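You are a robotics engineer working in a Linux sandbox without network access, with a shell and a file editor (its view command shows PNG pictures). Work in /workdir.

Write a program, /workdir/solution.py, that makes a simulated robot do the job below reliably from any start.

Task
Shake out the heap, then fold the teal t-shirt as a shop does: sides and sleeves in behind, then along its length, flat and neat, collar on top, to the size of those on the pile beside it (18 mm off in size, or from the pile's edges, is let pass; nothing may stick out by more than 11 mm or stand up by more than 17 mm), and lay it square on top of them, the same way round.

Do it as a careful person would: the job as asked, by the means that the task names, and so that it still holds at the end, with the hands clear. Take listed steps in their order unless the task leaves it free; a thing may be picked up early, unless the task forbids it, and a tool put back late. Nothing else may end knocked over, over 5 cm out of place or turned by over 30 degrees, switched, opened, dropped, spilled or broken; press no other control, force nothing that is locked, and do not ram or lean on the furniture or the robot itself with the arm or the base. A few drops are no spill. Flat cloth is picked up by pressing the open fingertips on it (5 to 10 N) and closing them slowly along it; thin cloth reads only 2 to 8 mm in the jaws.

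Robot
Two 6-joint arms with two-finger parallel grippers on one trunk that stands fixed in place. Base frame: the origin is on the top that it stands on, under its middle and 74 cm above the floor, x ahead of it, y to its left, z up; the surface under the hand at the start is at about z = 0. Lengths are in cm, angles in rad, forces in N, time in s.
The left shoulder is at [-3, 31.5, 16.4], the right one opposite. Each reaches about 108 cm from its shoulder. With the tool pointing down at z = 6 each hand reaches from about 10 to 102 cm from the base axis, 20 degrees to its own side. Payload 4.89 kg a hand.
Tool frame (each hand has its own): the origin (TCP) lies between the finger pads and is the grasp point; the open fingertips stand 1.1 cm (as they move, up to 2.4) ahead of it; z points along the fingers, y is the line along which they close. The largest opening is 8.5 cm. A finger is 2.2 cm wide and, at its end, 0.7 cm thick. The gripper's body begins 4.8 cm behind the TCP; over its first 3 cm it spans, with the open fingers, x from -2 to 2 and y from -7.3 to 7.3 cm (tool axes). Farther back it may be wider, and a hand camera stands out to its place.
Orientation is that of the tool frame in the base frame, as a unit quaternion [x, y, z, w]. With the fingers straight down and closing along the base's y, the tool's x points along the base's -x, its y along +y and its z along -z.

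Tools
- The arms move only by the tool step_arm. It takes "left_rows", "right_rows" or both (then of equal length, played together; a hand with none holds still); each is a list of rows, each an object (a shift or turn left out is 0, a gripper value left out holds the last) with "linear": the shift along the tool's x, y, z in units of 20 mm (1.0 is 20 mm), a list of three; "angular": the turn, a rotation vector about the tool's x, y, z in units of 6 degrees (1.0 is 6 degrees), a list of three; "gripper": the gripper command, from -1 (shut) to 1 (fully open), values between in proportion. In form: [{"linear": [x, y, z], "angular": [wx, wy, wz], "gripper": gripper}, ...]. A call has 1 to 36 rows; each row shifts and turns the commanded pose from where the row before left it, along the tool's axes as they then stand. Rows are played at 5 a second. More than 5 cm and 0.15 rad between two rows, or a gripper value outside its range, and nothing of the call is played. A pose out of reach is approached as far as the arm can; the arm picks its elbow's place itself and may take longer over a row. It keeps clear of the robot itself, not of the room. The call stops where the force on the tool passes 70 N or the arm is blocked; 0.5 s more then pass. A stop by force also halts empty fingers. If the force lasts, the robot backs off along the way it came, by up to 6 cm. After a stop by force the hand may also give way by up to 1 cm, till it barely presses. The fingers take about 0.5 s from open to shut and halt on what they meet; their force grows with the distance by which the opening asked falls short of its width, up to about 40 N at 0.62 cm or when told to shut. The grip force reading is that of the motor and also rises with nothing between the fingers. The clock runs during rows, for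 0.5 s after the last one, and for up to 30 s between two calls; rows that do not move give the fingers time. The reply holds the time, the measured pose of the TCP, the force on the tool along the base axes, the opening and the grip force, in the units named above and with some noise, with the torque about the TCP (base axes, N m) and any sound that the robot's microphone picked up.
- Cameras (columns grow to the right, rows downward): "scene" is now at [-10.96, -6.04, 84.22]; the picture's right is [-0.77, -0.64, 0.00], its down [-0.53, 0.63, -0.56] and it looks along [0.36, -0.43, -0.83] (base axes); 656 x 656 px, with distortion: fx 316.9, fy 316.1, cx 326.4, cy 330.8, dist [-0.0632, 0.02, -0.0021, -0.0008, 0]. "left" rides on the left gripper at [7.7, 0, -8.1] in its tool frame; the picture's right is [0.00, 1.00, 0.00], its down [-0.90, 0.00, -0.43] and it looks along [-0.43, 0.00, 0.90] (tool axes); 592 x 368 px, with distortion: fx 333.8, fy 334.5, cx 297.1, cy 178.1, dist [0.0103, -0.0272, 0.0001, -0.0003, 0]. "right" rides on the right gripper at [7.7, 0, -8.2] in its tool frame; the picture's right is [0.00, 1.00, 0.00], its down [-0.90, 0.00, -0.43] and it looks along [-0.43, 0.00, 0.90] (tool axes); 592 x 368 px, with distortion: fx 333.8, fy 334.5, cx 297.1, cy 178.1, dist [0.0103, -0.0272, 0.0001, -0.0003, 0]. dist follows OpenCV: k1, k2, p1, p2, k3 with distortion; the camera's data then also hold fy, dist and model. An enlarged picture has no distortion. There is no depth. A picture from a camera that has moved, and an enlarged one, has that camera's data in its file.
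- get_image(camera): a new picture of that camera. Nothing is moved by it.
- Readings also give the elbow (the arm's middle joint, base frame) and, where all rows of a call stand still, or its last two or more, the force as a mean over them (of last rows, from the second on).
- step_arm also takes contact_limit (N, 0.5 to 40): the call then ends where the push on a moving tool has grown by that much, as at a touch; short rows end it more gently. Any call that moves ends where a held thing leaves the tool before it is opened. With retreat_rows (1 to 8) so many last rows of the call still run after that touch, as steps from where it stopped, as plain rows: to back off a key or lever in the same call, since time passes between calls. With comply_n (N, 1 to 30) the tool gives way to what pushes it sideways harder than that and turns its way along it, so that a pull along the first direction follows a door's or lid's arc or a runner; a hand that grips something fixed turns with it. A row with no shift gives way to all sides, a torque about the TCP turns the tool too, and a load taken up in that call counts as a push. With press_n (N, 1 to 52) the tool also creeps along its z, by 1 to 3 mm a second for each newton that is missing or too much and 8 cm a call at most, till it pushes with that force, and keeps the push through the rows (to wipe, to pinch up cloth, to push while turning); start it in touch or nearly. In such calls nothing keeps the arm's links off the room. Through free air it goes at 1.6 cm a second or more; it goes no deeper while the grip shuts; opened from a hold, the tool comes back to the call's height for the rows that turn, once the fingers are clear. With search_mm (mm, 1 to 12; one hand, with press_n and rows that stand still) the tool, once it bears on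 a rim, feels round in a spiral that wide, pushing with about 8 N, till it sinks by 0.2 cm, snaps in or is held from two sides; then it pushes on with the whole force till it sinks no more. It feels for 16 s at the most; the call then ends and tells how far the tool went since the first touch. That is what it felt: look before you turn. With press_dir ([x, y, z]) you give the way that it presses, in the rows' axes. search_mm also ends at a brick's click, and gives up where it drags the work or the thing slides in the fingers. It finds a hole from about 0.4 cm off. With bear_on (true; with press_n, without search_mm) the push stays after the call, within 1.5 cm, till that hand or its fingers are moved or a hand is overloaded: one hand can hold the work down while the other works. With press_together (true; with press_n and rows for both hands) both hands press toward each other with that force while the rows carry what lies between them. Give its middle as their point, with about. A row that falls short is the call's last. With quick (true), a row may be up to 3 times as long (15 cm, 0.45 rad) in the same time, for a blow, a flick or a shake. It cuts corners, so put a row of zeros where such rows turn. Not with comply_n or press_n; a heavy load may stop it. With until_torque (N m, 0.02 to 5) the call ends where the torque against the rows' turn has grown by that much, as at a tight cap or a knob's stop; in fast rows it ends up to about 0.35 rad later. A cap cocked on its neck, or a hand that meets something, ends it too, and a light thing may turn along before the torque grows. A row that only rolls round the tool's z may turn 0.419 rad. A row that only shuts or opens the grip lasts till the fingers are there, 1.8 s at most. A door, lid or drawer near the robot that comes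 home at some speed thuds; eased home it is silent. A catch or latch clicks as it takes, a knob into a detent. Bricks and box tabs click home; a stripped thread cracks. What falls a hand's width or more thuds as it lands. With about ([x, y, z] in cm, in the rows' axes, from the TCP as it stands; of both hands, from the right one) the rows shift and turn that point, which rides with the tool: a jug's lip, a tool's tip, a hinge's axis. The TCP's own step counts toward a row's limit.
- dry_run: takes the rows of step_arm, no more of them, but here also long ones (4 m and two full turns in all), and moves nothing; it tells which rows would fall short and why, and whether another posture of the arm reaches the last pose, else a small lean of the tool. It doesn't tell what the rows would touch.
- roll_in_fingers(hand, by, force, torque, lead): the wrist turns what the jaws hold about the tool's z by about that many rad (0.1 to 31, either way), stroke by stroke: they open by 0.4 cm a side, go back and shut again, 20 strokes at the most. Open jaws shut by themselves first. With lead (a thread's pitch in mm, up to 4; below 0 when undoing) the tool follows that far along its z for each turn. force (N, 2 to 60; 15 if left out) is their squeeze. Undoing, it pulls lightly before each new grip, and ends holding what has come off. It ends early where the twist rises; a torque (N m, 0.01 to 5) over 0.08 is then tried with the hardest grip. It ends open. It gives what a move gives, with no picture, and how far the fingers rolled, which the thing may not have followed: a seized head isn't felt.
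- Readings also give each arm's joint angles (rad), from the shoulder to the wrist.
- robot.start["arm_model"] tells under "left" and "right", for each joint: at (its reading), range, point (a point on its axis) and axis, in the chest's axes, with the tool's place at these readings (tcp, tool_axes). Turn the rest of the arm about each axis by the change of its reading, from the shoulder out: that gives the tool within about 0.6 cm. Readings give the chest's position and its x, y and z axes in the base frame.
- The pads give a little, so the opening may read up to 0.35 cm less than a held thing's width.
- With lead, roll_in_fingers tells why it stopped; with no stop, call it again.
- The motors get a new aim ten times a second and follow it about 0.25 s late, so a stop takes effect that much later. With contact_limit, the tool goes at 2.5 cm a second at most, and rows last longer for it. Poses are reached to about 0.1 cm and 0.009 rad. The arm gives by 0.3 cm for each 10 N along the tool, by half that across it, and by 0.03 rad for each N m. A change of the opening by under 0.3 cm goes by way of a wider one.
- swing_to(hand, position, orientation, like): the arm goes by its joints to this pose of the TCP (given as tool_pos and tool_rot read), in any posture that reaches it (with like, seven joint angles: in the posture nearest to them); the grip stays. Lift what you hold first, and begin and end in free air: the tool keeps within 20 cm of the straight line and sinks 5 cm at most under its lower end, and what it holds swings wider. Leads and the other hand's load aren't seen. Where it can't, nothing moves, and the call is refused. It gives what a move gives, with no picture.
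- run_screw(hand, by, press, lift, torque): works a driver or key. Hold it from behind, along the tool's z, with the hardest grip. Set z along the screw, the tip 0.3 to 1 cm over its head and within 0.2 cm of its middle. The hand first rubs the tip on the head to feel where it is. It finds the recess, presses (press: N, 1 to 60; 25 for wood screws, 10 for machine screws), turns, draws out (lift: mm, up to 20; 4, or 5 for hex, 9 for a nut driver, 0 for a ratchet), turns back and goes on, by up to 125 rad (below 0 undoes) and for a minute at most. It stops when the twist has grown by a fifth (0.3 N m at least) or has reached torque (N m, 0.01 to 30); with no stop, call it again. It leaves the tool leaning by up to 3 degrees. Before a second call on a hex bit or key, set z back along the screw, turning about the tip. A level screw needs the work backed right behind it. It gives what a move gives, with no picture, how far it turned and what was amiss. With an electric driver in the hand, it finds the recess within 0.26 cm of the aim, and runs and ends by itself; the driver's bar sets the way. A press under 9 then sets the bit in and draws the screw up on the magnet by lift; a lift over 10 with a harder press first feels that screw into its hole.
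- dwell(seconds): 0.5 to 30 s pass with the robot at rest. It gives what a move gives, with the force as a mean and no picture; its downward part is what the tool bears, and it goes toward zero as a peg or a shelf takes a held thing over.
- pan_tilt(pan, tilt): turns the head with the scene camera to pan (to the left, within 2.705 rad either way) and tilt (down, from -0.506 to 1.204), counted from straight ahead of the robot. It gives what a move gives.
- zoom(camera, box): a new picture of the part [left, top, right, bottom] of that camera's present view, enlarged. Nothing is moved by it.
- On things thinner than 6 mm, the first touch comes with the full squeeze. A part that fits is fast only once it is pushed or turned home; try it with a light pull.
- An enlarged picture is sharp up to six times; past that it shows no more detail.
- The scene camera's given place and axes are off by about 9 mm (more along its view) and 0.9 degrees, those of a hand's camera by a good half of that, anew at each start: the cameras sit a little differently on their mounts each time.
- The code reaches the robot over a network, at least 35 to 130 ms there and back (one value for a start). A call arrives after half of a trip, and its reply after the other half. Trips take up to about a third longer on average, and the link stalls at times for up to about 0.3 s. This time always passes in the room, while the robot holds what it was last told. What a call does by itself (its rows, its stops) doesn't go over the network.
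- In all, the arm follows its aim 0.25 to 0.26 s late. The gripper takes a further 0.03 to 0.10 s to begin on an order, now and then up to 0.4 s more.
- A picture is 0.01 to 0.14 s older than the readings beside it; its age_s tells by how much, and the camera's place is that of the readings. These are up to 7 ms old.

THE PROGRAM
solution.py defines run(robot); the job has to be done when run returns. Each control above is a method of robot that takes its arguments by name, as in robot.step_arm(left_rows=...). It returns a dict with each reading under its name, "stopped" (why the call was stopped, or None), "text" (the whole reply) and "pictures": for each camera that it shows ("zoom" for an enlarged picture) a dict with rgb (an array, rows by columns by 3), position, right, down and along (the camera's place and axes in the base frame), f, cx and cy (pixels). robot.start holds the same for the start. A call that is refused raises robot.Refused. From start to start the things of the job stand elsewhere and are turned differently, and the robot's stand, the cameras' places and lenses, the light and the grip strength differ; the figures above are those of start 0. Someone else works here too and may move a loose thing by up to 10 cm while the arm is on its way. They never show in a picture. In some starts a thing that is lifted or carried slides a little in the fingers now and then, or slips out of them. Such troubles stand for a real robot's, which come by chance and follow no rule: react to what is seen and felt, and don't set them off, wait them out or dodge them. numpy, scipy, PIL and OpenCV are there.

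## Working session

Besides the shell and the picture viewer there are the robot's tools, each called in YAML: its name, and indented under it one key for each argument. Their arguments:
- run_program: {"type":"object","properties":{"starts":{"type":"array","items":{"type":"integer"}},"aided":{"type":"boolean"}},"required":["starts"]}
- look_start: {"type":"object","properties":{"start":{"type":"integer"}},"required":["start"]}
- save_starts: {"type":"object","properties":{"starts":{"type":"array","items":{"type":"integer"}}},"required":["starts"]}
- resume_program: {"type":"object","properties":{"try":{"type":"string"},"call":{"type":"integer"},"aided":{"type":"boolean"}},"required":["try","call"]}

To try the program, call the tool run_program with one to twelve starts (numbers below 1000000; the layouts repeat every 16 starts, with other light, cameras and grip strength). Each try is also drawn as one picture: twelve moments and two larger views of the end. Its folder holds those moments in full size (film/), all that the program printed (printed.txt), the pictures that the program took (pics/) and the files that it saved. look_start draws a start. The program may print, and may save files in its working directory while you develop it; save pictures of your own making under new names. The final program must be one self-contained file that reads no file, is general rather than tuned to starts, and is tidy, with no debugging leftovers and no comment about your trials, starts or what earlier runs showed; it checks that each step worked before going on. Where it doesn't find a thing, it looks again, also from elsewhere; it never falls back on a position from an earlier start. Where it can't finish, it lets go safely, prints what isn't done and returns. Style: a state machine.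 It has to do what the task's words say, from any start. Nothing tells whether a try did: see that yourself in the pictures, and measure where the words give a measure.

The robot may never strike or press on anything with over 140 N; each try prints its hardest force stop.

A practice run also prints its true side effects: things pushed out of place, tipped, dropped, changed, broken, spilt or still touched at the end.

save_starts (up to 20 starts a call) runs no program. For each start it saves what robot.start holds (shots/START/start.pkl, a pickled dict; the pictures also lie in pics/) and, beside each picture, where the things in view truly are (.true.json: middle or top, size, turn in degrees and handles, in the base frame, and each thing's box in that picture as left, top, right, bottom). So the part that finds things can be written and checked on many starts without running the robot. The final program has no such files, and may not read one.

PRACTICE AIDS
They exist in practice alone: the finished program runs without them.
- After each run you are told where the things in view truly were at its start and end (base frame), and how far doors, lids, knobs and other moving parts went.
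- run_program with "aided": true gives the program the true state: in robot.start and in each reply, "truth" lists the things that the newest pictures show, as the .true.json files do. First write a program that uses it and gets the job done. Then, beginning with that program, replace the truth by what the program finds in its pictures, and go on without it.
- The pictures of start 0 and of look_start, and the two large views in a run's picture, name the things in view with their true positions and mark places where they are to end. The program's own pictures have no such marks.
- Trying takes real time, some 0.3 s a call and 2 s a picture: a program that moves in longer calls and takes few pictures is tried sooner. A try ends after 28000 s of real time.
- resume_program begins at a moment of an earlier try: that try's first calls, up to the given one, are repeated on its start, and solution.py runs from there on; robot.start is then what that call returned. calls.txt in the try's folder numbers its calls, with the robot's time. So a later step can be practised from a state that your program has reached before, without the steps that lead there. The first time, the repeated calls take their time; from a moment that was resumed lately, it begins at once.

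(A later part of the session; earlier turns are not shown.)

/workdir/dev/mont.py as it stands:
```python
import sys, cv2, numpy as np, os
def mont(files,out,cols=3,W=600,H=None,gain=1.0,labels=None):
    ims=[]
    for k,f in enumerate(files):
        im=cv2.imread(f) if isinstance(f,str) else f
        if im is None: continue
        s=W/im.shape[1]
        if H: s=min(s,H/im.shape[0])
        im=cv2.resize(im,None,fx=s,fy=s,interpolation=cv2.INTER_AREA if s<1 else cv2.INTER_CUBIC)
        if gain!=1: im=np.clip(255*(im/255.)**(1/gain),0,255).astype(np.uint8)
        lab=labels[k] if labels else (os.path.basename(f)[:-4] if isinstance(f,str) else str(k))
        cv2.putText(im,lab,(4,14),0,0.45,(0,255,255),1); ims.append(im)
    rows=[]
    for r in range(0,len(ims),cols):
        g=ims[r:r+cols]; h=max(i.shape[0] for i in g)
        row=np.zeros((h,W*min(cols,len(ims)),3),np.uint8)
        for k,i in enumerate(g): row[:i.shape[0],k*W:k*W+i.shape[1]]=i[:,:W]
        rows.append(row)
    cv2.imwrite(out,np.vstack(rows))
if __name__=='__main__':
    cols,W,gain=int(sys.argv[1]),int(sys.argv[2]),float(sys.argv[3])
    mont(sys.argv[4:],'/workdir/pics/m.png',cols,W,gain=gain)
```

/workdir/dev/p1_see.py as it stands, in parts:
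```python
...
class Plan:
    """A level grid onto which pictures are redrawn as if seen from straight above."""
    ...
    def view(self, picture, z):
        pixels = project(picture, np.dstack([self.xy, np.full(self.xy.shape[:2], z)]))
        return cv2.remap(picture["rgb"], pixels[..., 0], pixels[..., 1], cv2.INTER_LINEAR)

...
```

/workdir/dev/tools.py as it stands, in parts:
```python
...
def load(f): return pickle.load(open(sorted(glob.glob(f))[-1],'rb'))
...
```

run_program:
  starts: [0,5,6,12]
  aided: true

```text
start 0: the program ran to its end; ended at 288 s after 170 calls; force stops 0; side effects: none; picture: runs/019_start0/film.png
truly, at the start (base frame, cm): teal t-shirt middle [39.0, -39.5, 3.5]; folded orange t-shirt middle [20.7, -65.1, 3.1], turned -93.0 degrees; folded grey t-shirt middle [21.6, -66.2, 1.0], turned -95.0 degrees
truly, at the end (base frame, cm): teal t-shirt middle [38.8, -1.2, 0.4]
0 s: survey
  table ends at x 71.5 and y -89.2
  pile: 20.4 x 23.2 at (20.3, -65.8) heading -2, bulge 0.3
10 s: pick_up
21 s: shake_out
29 s: take_far_corner
38 s: shake_out
46 s: take_far_corner
51 s: spread
67 s: inspect
  misfit flat 1.41, folded once 0.77
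75 s: shake_out
84 s: take_far_corner
90 s: spread
105 s: inspect
  misfit flat 2.65, folded once 0.07
112 s: spread
127 s: inspect
  misfit flat 2.38, folded once 0.16
134 s: spread
154 s: change_hands
  setback: the left hand holds nothing
160 s: recover
164 s: inspect
  misfit flat 1.84, folded once 0.52
171 s: spread
  setback: the right hand holds nothing
176 s: recover
  setback: stopped in row 7 (right hand): the held thing left the tool; the commanded pose is now the measured one
178 s: recover
182 s: inspect
182 s: pick_up
191 s: shake_out
198 s: take_far_corner
208 s: shake_out
216 s: take_far_corner
221 s: spread
236 s: inspect
  misfit flat 2.82, folded once 0.14
243 s: spread
259 s: inspect
  misfit flat 2.76, folded once 0.25
267 s: spread
284 s: inspect
284 s: give_up
Not done: the shirt is not folded and on the pile.

start 5: the program ran to its end; ended at 287 s after 167 calls; force stops 0; side effects: none; picture: runs/019_start5/film.png
truly, at the start (base frame, cm): teal t-shirt middle [32.1, -26.9, 3.5]
truly, at the end (base frame, cm): teal t-shirt middle [41.0, -0.9, 0.6]
0 s: survey
  table ends at x 67.1 and y -80.0
  pile: 20.9 x 23.4 at (19.1, -60.1) heading 6, bulge 0.3
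8 s: pick_up
20 s: shake_out
28 s: take_far_corner
35 s: shake_out
43 s: take_far_corner
48 s: spread
62 s: inspect
  misfit flat 2.02, folded once 0.03
70 s: spread
86 s: inspect
  misfit flat 0.47, folded once 0.10
93 s: spread
109 s: inspect
  misfit flat 2.26, folded once 0.46
117 s: spread
133 s: inspect
  misfit flat 1.49, folded once 0.57
140 s: shake_out
147 s: take_far_corner
152 s: spread
167 s: inspect
  misfit flat 2.81, folded once 0.05
174 s: spread
189 s: inspect
  misfit flat 1.87, folded once 0.10
199 s: spread
214 s: inspect
  misfit flat 0.14, folded once 0.13
214 s: fold_first_side
  first fold 10.5 from the middle, slope 0.109, bulge 0.4
  setback: the first side is not folded cleanly
230 s: recover
234 s: inspect
  misfit flat 1.95, folded once 0.08
241 s: spread
260 s: inspect
  misfit flat 0.73, folded once 0.18
267 s: spread
283 s: inspect
283 s: give_up
Not done: the shirt is not folded and on the pile.

start 6: the program ran to its end; ended at 284 s after 173 calls; force stops 0; side effects: none; picture: runs/019_start6/film.png
truly, at the start (base frame, cm): teal t-shirt middle [29.1, -25.7, 3.5]; folded orange t-shirt middle [13.1, -64.0, 3.1], turned -88.0 degrees
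truly, at the end (base frame, cm): teal t-shirt middle [40.0, 0.3, 0.4]
0 s: survey
  table ends at x 72.1 and y -79.0
  pile: 21.9 x 26.7 at (12.3, -62.0) heading 88, bulge 0.7
8 s: pick_up
21 s: shake_out
29 s: take_far_corner
35 s: shake_out
43 s: take_far_corner
47 s: spread
61 s: inspect
  misfit flat 3.00, folded once 0.49
67 s: spread
82 s: inspect
  misfit flat 3.60, folded once 1.02
89 s: shake_out
97 s: take_far_corner
102 s: spread
117 s: inspect
  misfit flat 2.89, folded once 0.52
123 s: shake_out
130 s: take_far_corner
136 s: spread
151 s: inspect
  misfit flat 2.41, folded once 0.13
157 s: spread
172 s: inspect
  misfit flat 1.93, folded once 0.15
178 s: spread
193 s: inspect
  misfit flat 0.20, folded once 0.12
193 s: fold_first_side
  first fold 11.4 from the middle, slope 0.072, bulge 0.3
  setback: the first side is not folded cleanly
208 s: recover
212 s: inspect
  misfit flat 1.80, folded once 0.12
218 s: spread
235 s: inspect
  misfit flat 1.18, folded once 0.41
242 s: spread
258 s: inspect
  misfit flat 2.60, folded once 0.14
265 s: spread
281 s: inspect
281 s: give_up
Not done: the shirt is not folded and on the pile.

start 12: the program ran to its end; ended at 264 s after 159 calls; force stops 0; side effects: tee pile was pushed out of place; picture: runs/019_start12/film.png
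truly, at the start (base frame, cm): teal t-shirt middle [37.2, -46.7, 3.5]; folded orange t-shirt middle [11.4, -75.8, 3.1], turned -94.0 degrees
truly, at the end (base frame, cm): teal t-shirt middle [33.5, -17.2, 4.2]; folded orange t-shirt middle [39.0, -22.3, 3.1], turned -92.0 degrees; folded grey t-shirt middle [36.4, -23.3, 1.0], turned -95.0 degrees
0 s: survey
  table ends at x 72.2 and y -97.8
  pile: 20.2 x 23.0 at (10.8, -75.9) heading -3, bulge 0.3
10 s: pick_up
22 s: shake_out
30 s: take_far_corner
37 s: shake_out
45 s: take_far_corner
49 s: spread
63 s: inspect
  misfit flat 3.04, folded once 1.07
70 s: shake_out
78 s: take_far_corner
84 s: spread
99 s: inspect
  misfit flat 2.61, folded once 0.14
106 s: spread
121 s: inspect
  misfit flat 2.24, folded once 0.08
127 s: spread
146 s: change_hands
154 s: spread
170 s: inspect
  misfit flat 0.24, folded once 0.13
170 s: fold_first_side
  first fold 10.5 from the middle, slope 0.052, bulge 0.4
185 s: fold_second_side
  strip: 20.0 x 47.9 at (41.4, 2.2) heading -176, bulge 0.3
199 s: fold_length
  folded shirt: 20.9 x 24.2 at (29.2, 1.6) heading 179, bulge 0.3
214 s: fetch_pile
  pile: 20.2 x 22.9 at (10.7, -76.0) heading -3, bulge 0.2
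  pile: 20.1 x 22.9 at (39.0, -22.6) heading -1, bulge 0.3
235 s: stack
  folded shirt: 20.9 x 24.2 at (29.2, 1.6) heading 179, bulge 0.4
251 s: check_stack
  on the pile: 17.3 x 37.3 at (36.2, -19.4) heading -30, bulge 2.3
  12.0 from the pile's edges
  setback: the shirt does not lie square on the pile
258 s: recover
261 s: inspect
261 s: give_up
Not done: the shirt is not folded and on the pile.
```

```bash
cd /workdir; cat > dev/ms.sh <<'E'
#!/bin/bash
# ms.sh run pattern out cols W
cd /workdir; python3 dev/mont.py ${4:-6} ${5:-320} 1.3 $(ls runs/$1/*.jpg | grep -E "$2"); cp pics/m.png pics/$3.png
E
chmod +x dev/ms.sh; dev/ms.sh 019_start12 '_s.jpg' m1; grep -vE "^   pic" runs/019_start12/log.txt | cut -c1-150 | sed -n '/170 s: inspect/,$p' | grep -E ">>|  - |pinch|stack|!" | head -60
```

```text
>> 170 s: inspect
>>   misfit flat 0.24, folded once 0.13
  - flat [40.52  2.43] [-1. -0.] sides [17.75 17.48 17.7  17.5  17.53 17.56] hem [23.44 23.28] shoulders [22.54 22.74] sleeves [24.15 22.87]
>> 170 s: fold_first_side
#103 pinch<fold_side t 174.2 r1305 | 31.3 -21.7 14.0 F 0.3 -0.5 -0.3 o8.51 g0 | 59.4 -15.0 13.9 F 1.1 0.2 -0.3 o8.47 g0
  - aim right [-1.8 -1.4] 0.08
  - aim left [-1.2 -2. ] 0.16
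#106 pinch<fold_side t 176.1 r1312 | 30.1 -22.9 0.3 F -0.5 -0.5 -0.7 o3.56 g0 | 57.6 -15.7 0.3 F -1.0 -0.5 -0.5 o3.46 g0
#107 pinch<fold_side t 177.6 r1328 | 30.2 -21.5 0.2 F 0.5 -1.5 7.7 o0.18 g40 | 57.6 -14.1 0.2 F 0.9 -2.4 6.8 o0.22 g40
>>   first fold 10.5 from the middle, slope 0.052, bulge 0.4
>> 185 s: fold_second_side
#112 pinch<fold_side t 188.5 r1385 | 58.6 19.2 13.5 F -0.1 0.6 -0.4 o8.52 g0 | 27.8 24.6 13.8 F 0.7 0.4 -0.5 o8.55 g0
  - aim left [-0.6 -1.2] 0.10
  - aim right [-0.2 -1.8] 0.08
#115 pinch<fold_side t 190.4 r1395 | 58.0 17.3 0.1 F -1.0 0.2 5.9 o3.55 g0 | 27.5 22.0 0.3 F -0.3 -1.5 4.9 o3.52 g1
#116 pinch<fold_side t 191.9 r1416 | 58.1 15.7 0.2 F 0.2 2.3 8.5 o0.2 g39 | 27.7 20.5 0.4 F -0.8 1.9 6.6 o0.27 g40
>>   strip: 20.0 x 47.9 at (41.4, 2.2) heading -176, bulge 0.3
>> 199 s: fold_length
#121 pinch<fold_length t 202.1 r1480 | 63.1 11.5 13.5 F -0.3 -0.4 -0.3 o8.52 g0 | 63.4 -4.1 13.6 F -0.3 -0.1 0.4 o8.52 g0
  - aim left [-0.8 -2. ] 0.19
  - aim right [-1.  -1.8] 0.16
#124 pinch<fold_length t 203.9 r1493 | 63.5 9.4 0.5 F -0.4 0.3 7.1 o3.58 g1 | 63.2 -6.1 0.6 F -0.7 -0.4 12.9 o3.58 g2
#125 pinch<fold_length t 205.5 r1512 | 61.9 9.3 0.6 F 1.5 0.8 7.7 o0.15 g40 | 61.7 -6.2 0.8 F 1.8 -0.3 7.1 o0.23 g40
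>>   folded shirt: 20.9 x 24.2 at (29.2, 1.6) heading 179, bulge 0.3
>> 214 s: fetch_pile
>>   pile: 20.2 x 22.9 at (10.7, -76.0) heading -3, bulge 0.2
    ! stopped in row 4 (right hand): the force on the tool changed by as much as was asked; the commanded pose now lies on the row's line, as far alon
>>   pile: 20.1 x 22.9 at (39.0, -22.6) heading -1, bulge 0.3
>> 235 s: stack
>>   folded shirt: 20.9 x 24.2 at (29.2, 1.6) heading 179, bulge 0.4
#142 pinch<stack t 236.6 r1619 | 17.1 10.4 13.9 F 0.2 0.0 0.0 o8.53 g0 | 17.4 -6.1 12.7 F 0.6 -0.1 -0.3 o8.5 g0
  - aim left [ 0.2 -2. ] 0.15
  - aim right [-0.4 -1.6] 0.21
#145 pinch<stack t 238.4 r1632 | 18.5 8.3 0.9 F -0.8 0.8 3.0 o4.53 g0 | 18.9 -7.7 0.3 F 4.3 -0.9 14.4 o5.44 g5
#146 pinch<stack t 240.5 r1672 | 20.5 8.2 0.9 F -1.7 -0.4 5.8 o0.29 g40 | 21.1 -7.7 0.8 F -3.6 -0.5 22.4 o0.51 g28
#147 stack<run t 244.3 r1742 | 26.1 -14.3 27.7 F 0.2 -0.1 -0.5 o0.29 g40 | 26.3 -30.3 27.4 F -0.4 -0.2 -0.8 o0.47 g26
#148 release<stack t 246.7 r1778 | 46.8 -14.7 5.6 F -0.2 1.1 0.3 o0.29 g40 | 47.1 -30.8 5.5 F -1.1 -0.1 0.9 o0.47 g26
#149 release<stack t 249.6 r1803 | 51.9 -14.7 13.5 F 0.2 -0.2 0.3 o3.01 g0 | 52.1 -30.9 13.6 F -0.5 -0.1 -0.5 o2.99 g0
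#150 park<stack t 251.4 r1805 | 46.3 20.1 41.6 F -0.4 0.4 0.2 o8.48 g0 | 45.7 -20.2 41.6 F -0.2 -0.4 0.5 o8.49 g0
>> 251 s: check_stack
>>   on the pile: 17.3 x 37.3 at (36.2, -19.4) heading -30, bulge 2.3
>>   12.0 from the pile's edges
#155 park<check_stack t 257.8 r1813 | 46.2 20.2 41.6 F 0.0 -0.2 -0.4 o8.48 g0 | 45.9 -20.1 41.5 F 0.6 -0.2 -1.0 o8.49 g0
>>   setback: the shirt does not lie square on the pile
>> 258 s: recover
>> 261 s: inspect
>> 261 s: give_up
>> Not done: the shirt is not folded and on the pile.
```

View /workdir/pics/m1.png

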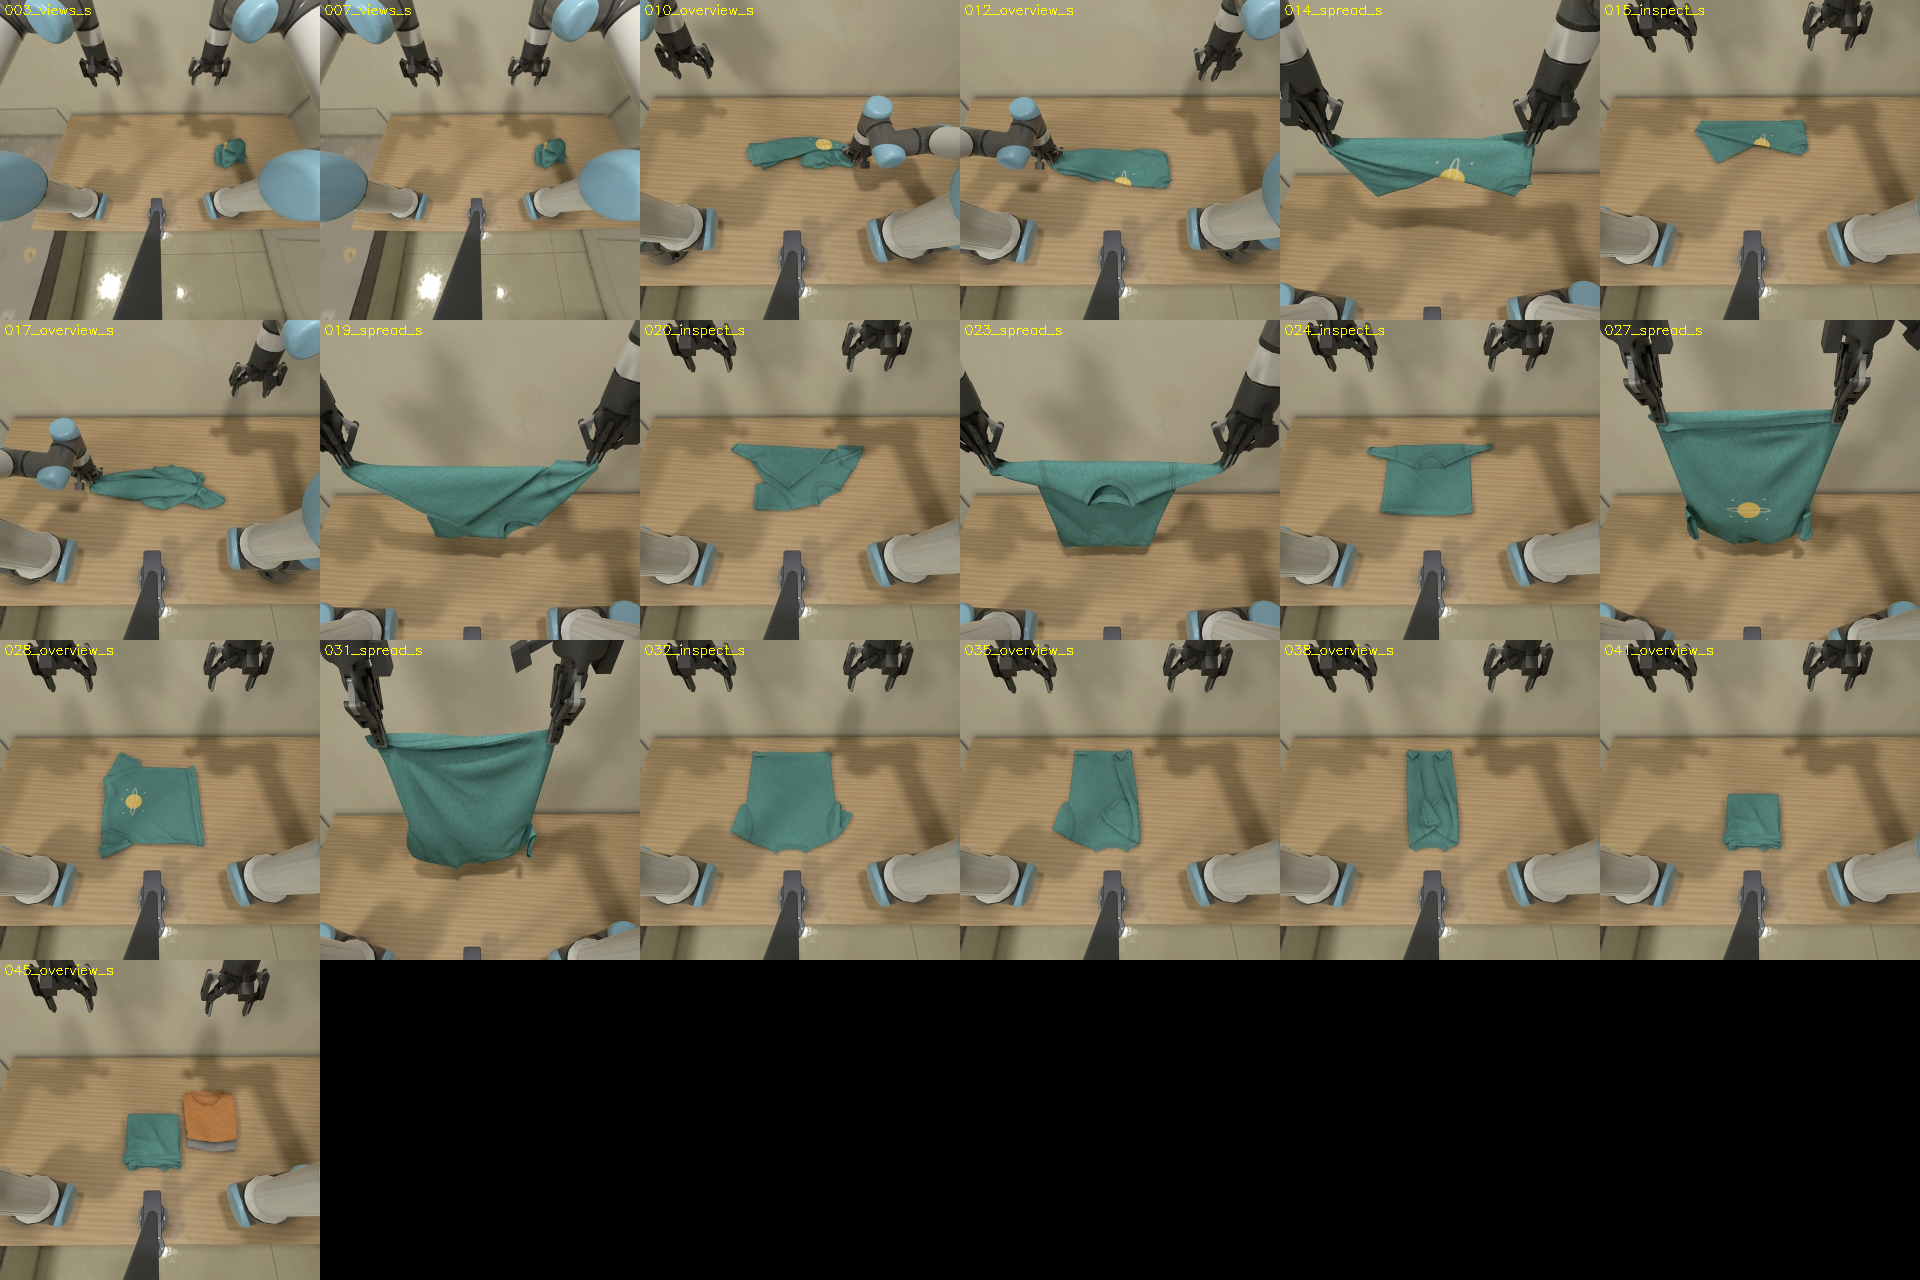

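```bash
cd /workdir; ls runs/019_start12/*.jpg | tail -22 | xargs -n1 basename | tr '\n' ' '; cat > dev/ov.py <<'E'
# ov.py out x0 x1 y0 y1 res z cols files...
import sys,pickle,numpy as np,cv2
exec(open('/workdir/dev/p0_head.py').read()); exec(open('/workdir/dev/p1_see.py').read())
sys.path.insert(0,'/workdir/dev'); from mont import mont
def ortho(p,x0,x1,y0,y1,res,z):
    P=Plan((x0,y0),(x1,y1),res); im=P.view(p,z)[::-1,::-1,::-1].copy(); im=np.clip(255*(im/255.)**(1/1.3),0,255).astype(np.uint8)
    for x in range(int(np.ceil(x0/5))*5,int(x1),5):
        for y in range(int(np.ceil(y0/5))*5,int(y1),5): cv2.circle(im,(int((y1-y)/res),int((x1-x)/res)),1,(255,255,255) if x%10 or y%10 else (0,0,255),-1)
    return im
if __name__=='__main__':
    a=list(map(float,sys.argv[2:8])); F=sys.argv[9:]; ims=[ortho(pickle.load(open(f,'rb')),*a) for f in F]
    mont(ims,'/workdir/pics/%s.png'%sys.argv[1],int(sys.argv[8]),ims[0].shape[1],labels=[f.split('/')[-2][:3]+f.split('start')[-1][:-4] for f in F])
E
python3 dev/ov.py m1 10 70 -28 30 0.125 0.5 4 runs/019_start12/{032,035,038,041}*.pkl;  python3 dev/mont.py 4 470 1.3 runs/019_start12/0{36,37,39,40,46,47,48,49}*.jpg; cp pics/m.png pics/m2.png; sed -n '/214 s: fetch/,/235 s/p' runs/019_start12/log.txt | cut -c1-130
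```

```text
028_overview_s.jpg 029_aim_l.jpg 030_aim_r.jpg 031_spread_s.jpg 032_inspect_s.jpg 033_aim_r.jpg 034_aim_l.jpg 035_overview_s.jpg 036_aim_l.jpg 037_aim_r.jpg 038_overview_s.jpg 039_aim_l.jpg 040_aim_r.jpg 041_overview_s.jpg 042_above_r.jpg 043_above_r.jpg 044_above_r.jpg 045_overview_s.jpg 046_aim_l.jpg 047_aim_r.jpg 048_above_r.jpg 049_above_r.jpg >> 214 s: fetch_pile
#130 picture_from_above<close_look t 216.1 r1587 | 12.6 -76.0 29.6 F 0.5 -0.9 0.7 o8.46 g0
   pic 042_above_r #131
>>   pile: 20.2 x 22.9 at (10.7, -76.0) heading -3, bulge 0.2
#132 drag<slide_pile t 217.4 r1590 | 16.3 -76.0 5.6 F 0.1 0.2 0.4 o7.99 g0
#133 drag<slide_pile t 219.3 r1592 | 16.4 -76.0 3.3 F 0.2 1.0 0.3 o7.99 g0
    ! stopped in row 4 (right hand): the force on the tool changed by as much as was asked; the commanded pose now lies on the row
#134 drag<slide_pile t 227.1 r1605 | 44.0 -22.0 2.4 F 0.1 -11.6 28.2 o8.32 g15
#135 drag<slide_pile t 228.1 r1607 | 43.7 -21.6 8.4 F 1.1 0.3 -0.9 o8.5 g0
#136 picture_from_above<measure t 229.8 r1609 | 37.5 -23.5 29.0 F -0.4 0.5 0.1 o8.5 g0
   pic 043_above_r #137
#138 picture_from_above<measure t 232.5 r1612 | 37.5 -19.5 28.9 F -0.3 -0.6 -0.1 o8.5 g0
   pic 044_above_r #139
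>>   pile: 20.1 x 22.9 at (39.0, -22.6) heading -1, bulge 0.3
#140 park<fetch_pile t 234.6 r1616 | 46.2 20.0 41.7 F 0.7 0.3 -0.2 o8.53 g0 | 45.5 -19.6 40.9 F 0.9 -0.3 -0.3 o8.5 g0
>> 235 s: stack
```

View /workdir/pics/m1.png

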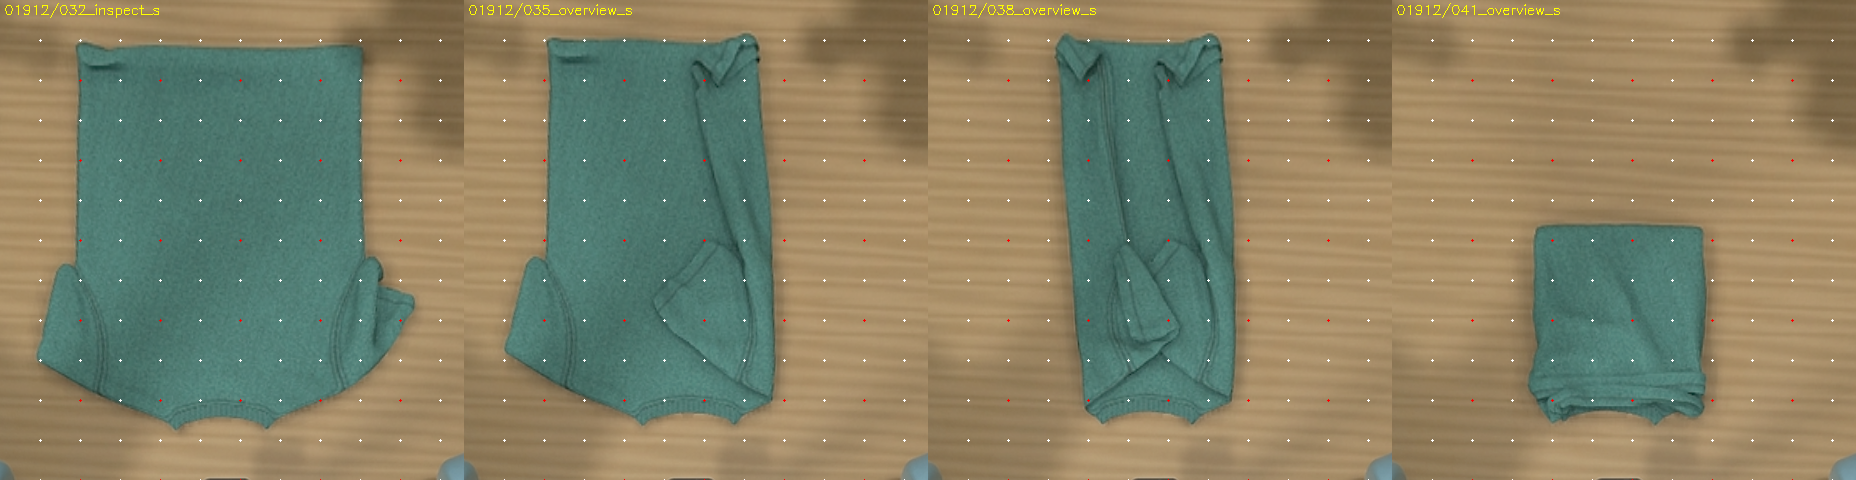

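View /workdir/pics/m2.png

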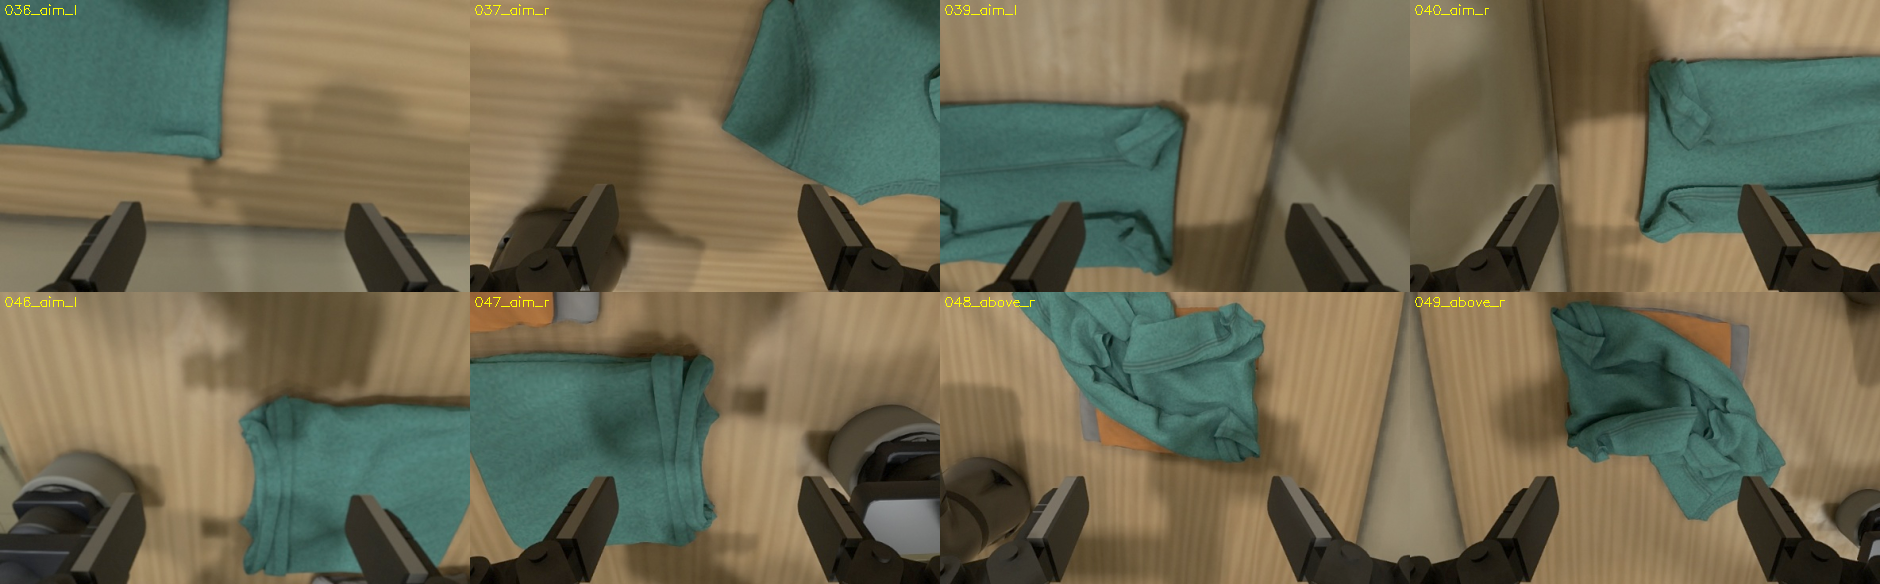

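```bash
cd /workdir; dev/ms.sh 019_start5 '(inspect|spread|overview)_s.jpg' m1 7 275; dev/ms.sh 019_start0 '(inspect|spread|overview)_s.jpg' m2 7 275;  for s in 5 0 6; do grep -E "  - (spread|flat)" runs/019_start$s/log.txt | cut -c1-170; echo; done
```

```text
  - spread corners width 46.93 front True
  - spread side width 38.83 front False
  - spread cuff width 46.54 front True
  - spread hem width 33.38 front False
  - spread corners width 53.04 front False
  - spread cuff width 52.38 front False
  - spread hem width 33.66 front False
  - flat [38.44 -1.41] [-1.   -0.05] sides [17.19 17.28 17.33 17.65 17.3  17.28] hem [23.85 23.85] shoulders [23.6  23.09] sleeves [26.5  26.41]
  - spread side width 38.32 front False
  - spread cuff width 47.41 front True

  - spread corners width 52.78 front False
  - spread corners width 55.34 front True
  - spread cuff width 51.55 front False
  - spread hem width 34.39 front True
  - spread corners width 56.71 front False
  - spread cuff width 53.15 front False
  - spread hem width 33.08 front False

  - spread corners width 53.00 front True
  - spread hem width 25.79 front False
  - spread corners width 50.26 front False
  - spread corners width 55.38 front False
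  - spread cuff width 49.87 front False
  - spread hem width 31.77 front False
  - flat [37.4  -1.27] [-1.   -0.05] sides [17.73 17.59 17.48 17.59 17.48 17.4 ] hem [23.96 23.57] shoulders [23.02 23.83] sleeves [26.4  23.77]
  - spread side width 38.78 front False
  - spread cuff width 50.83 front False
  - spread hem width 32.64 front False
```

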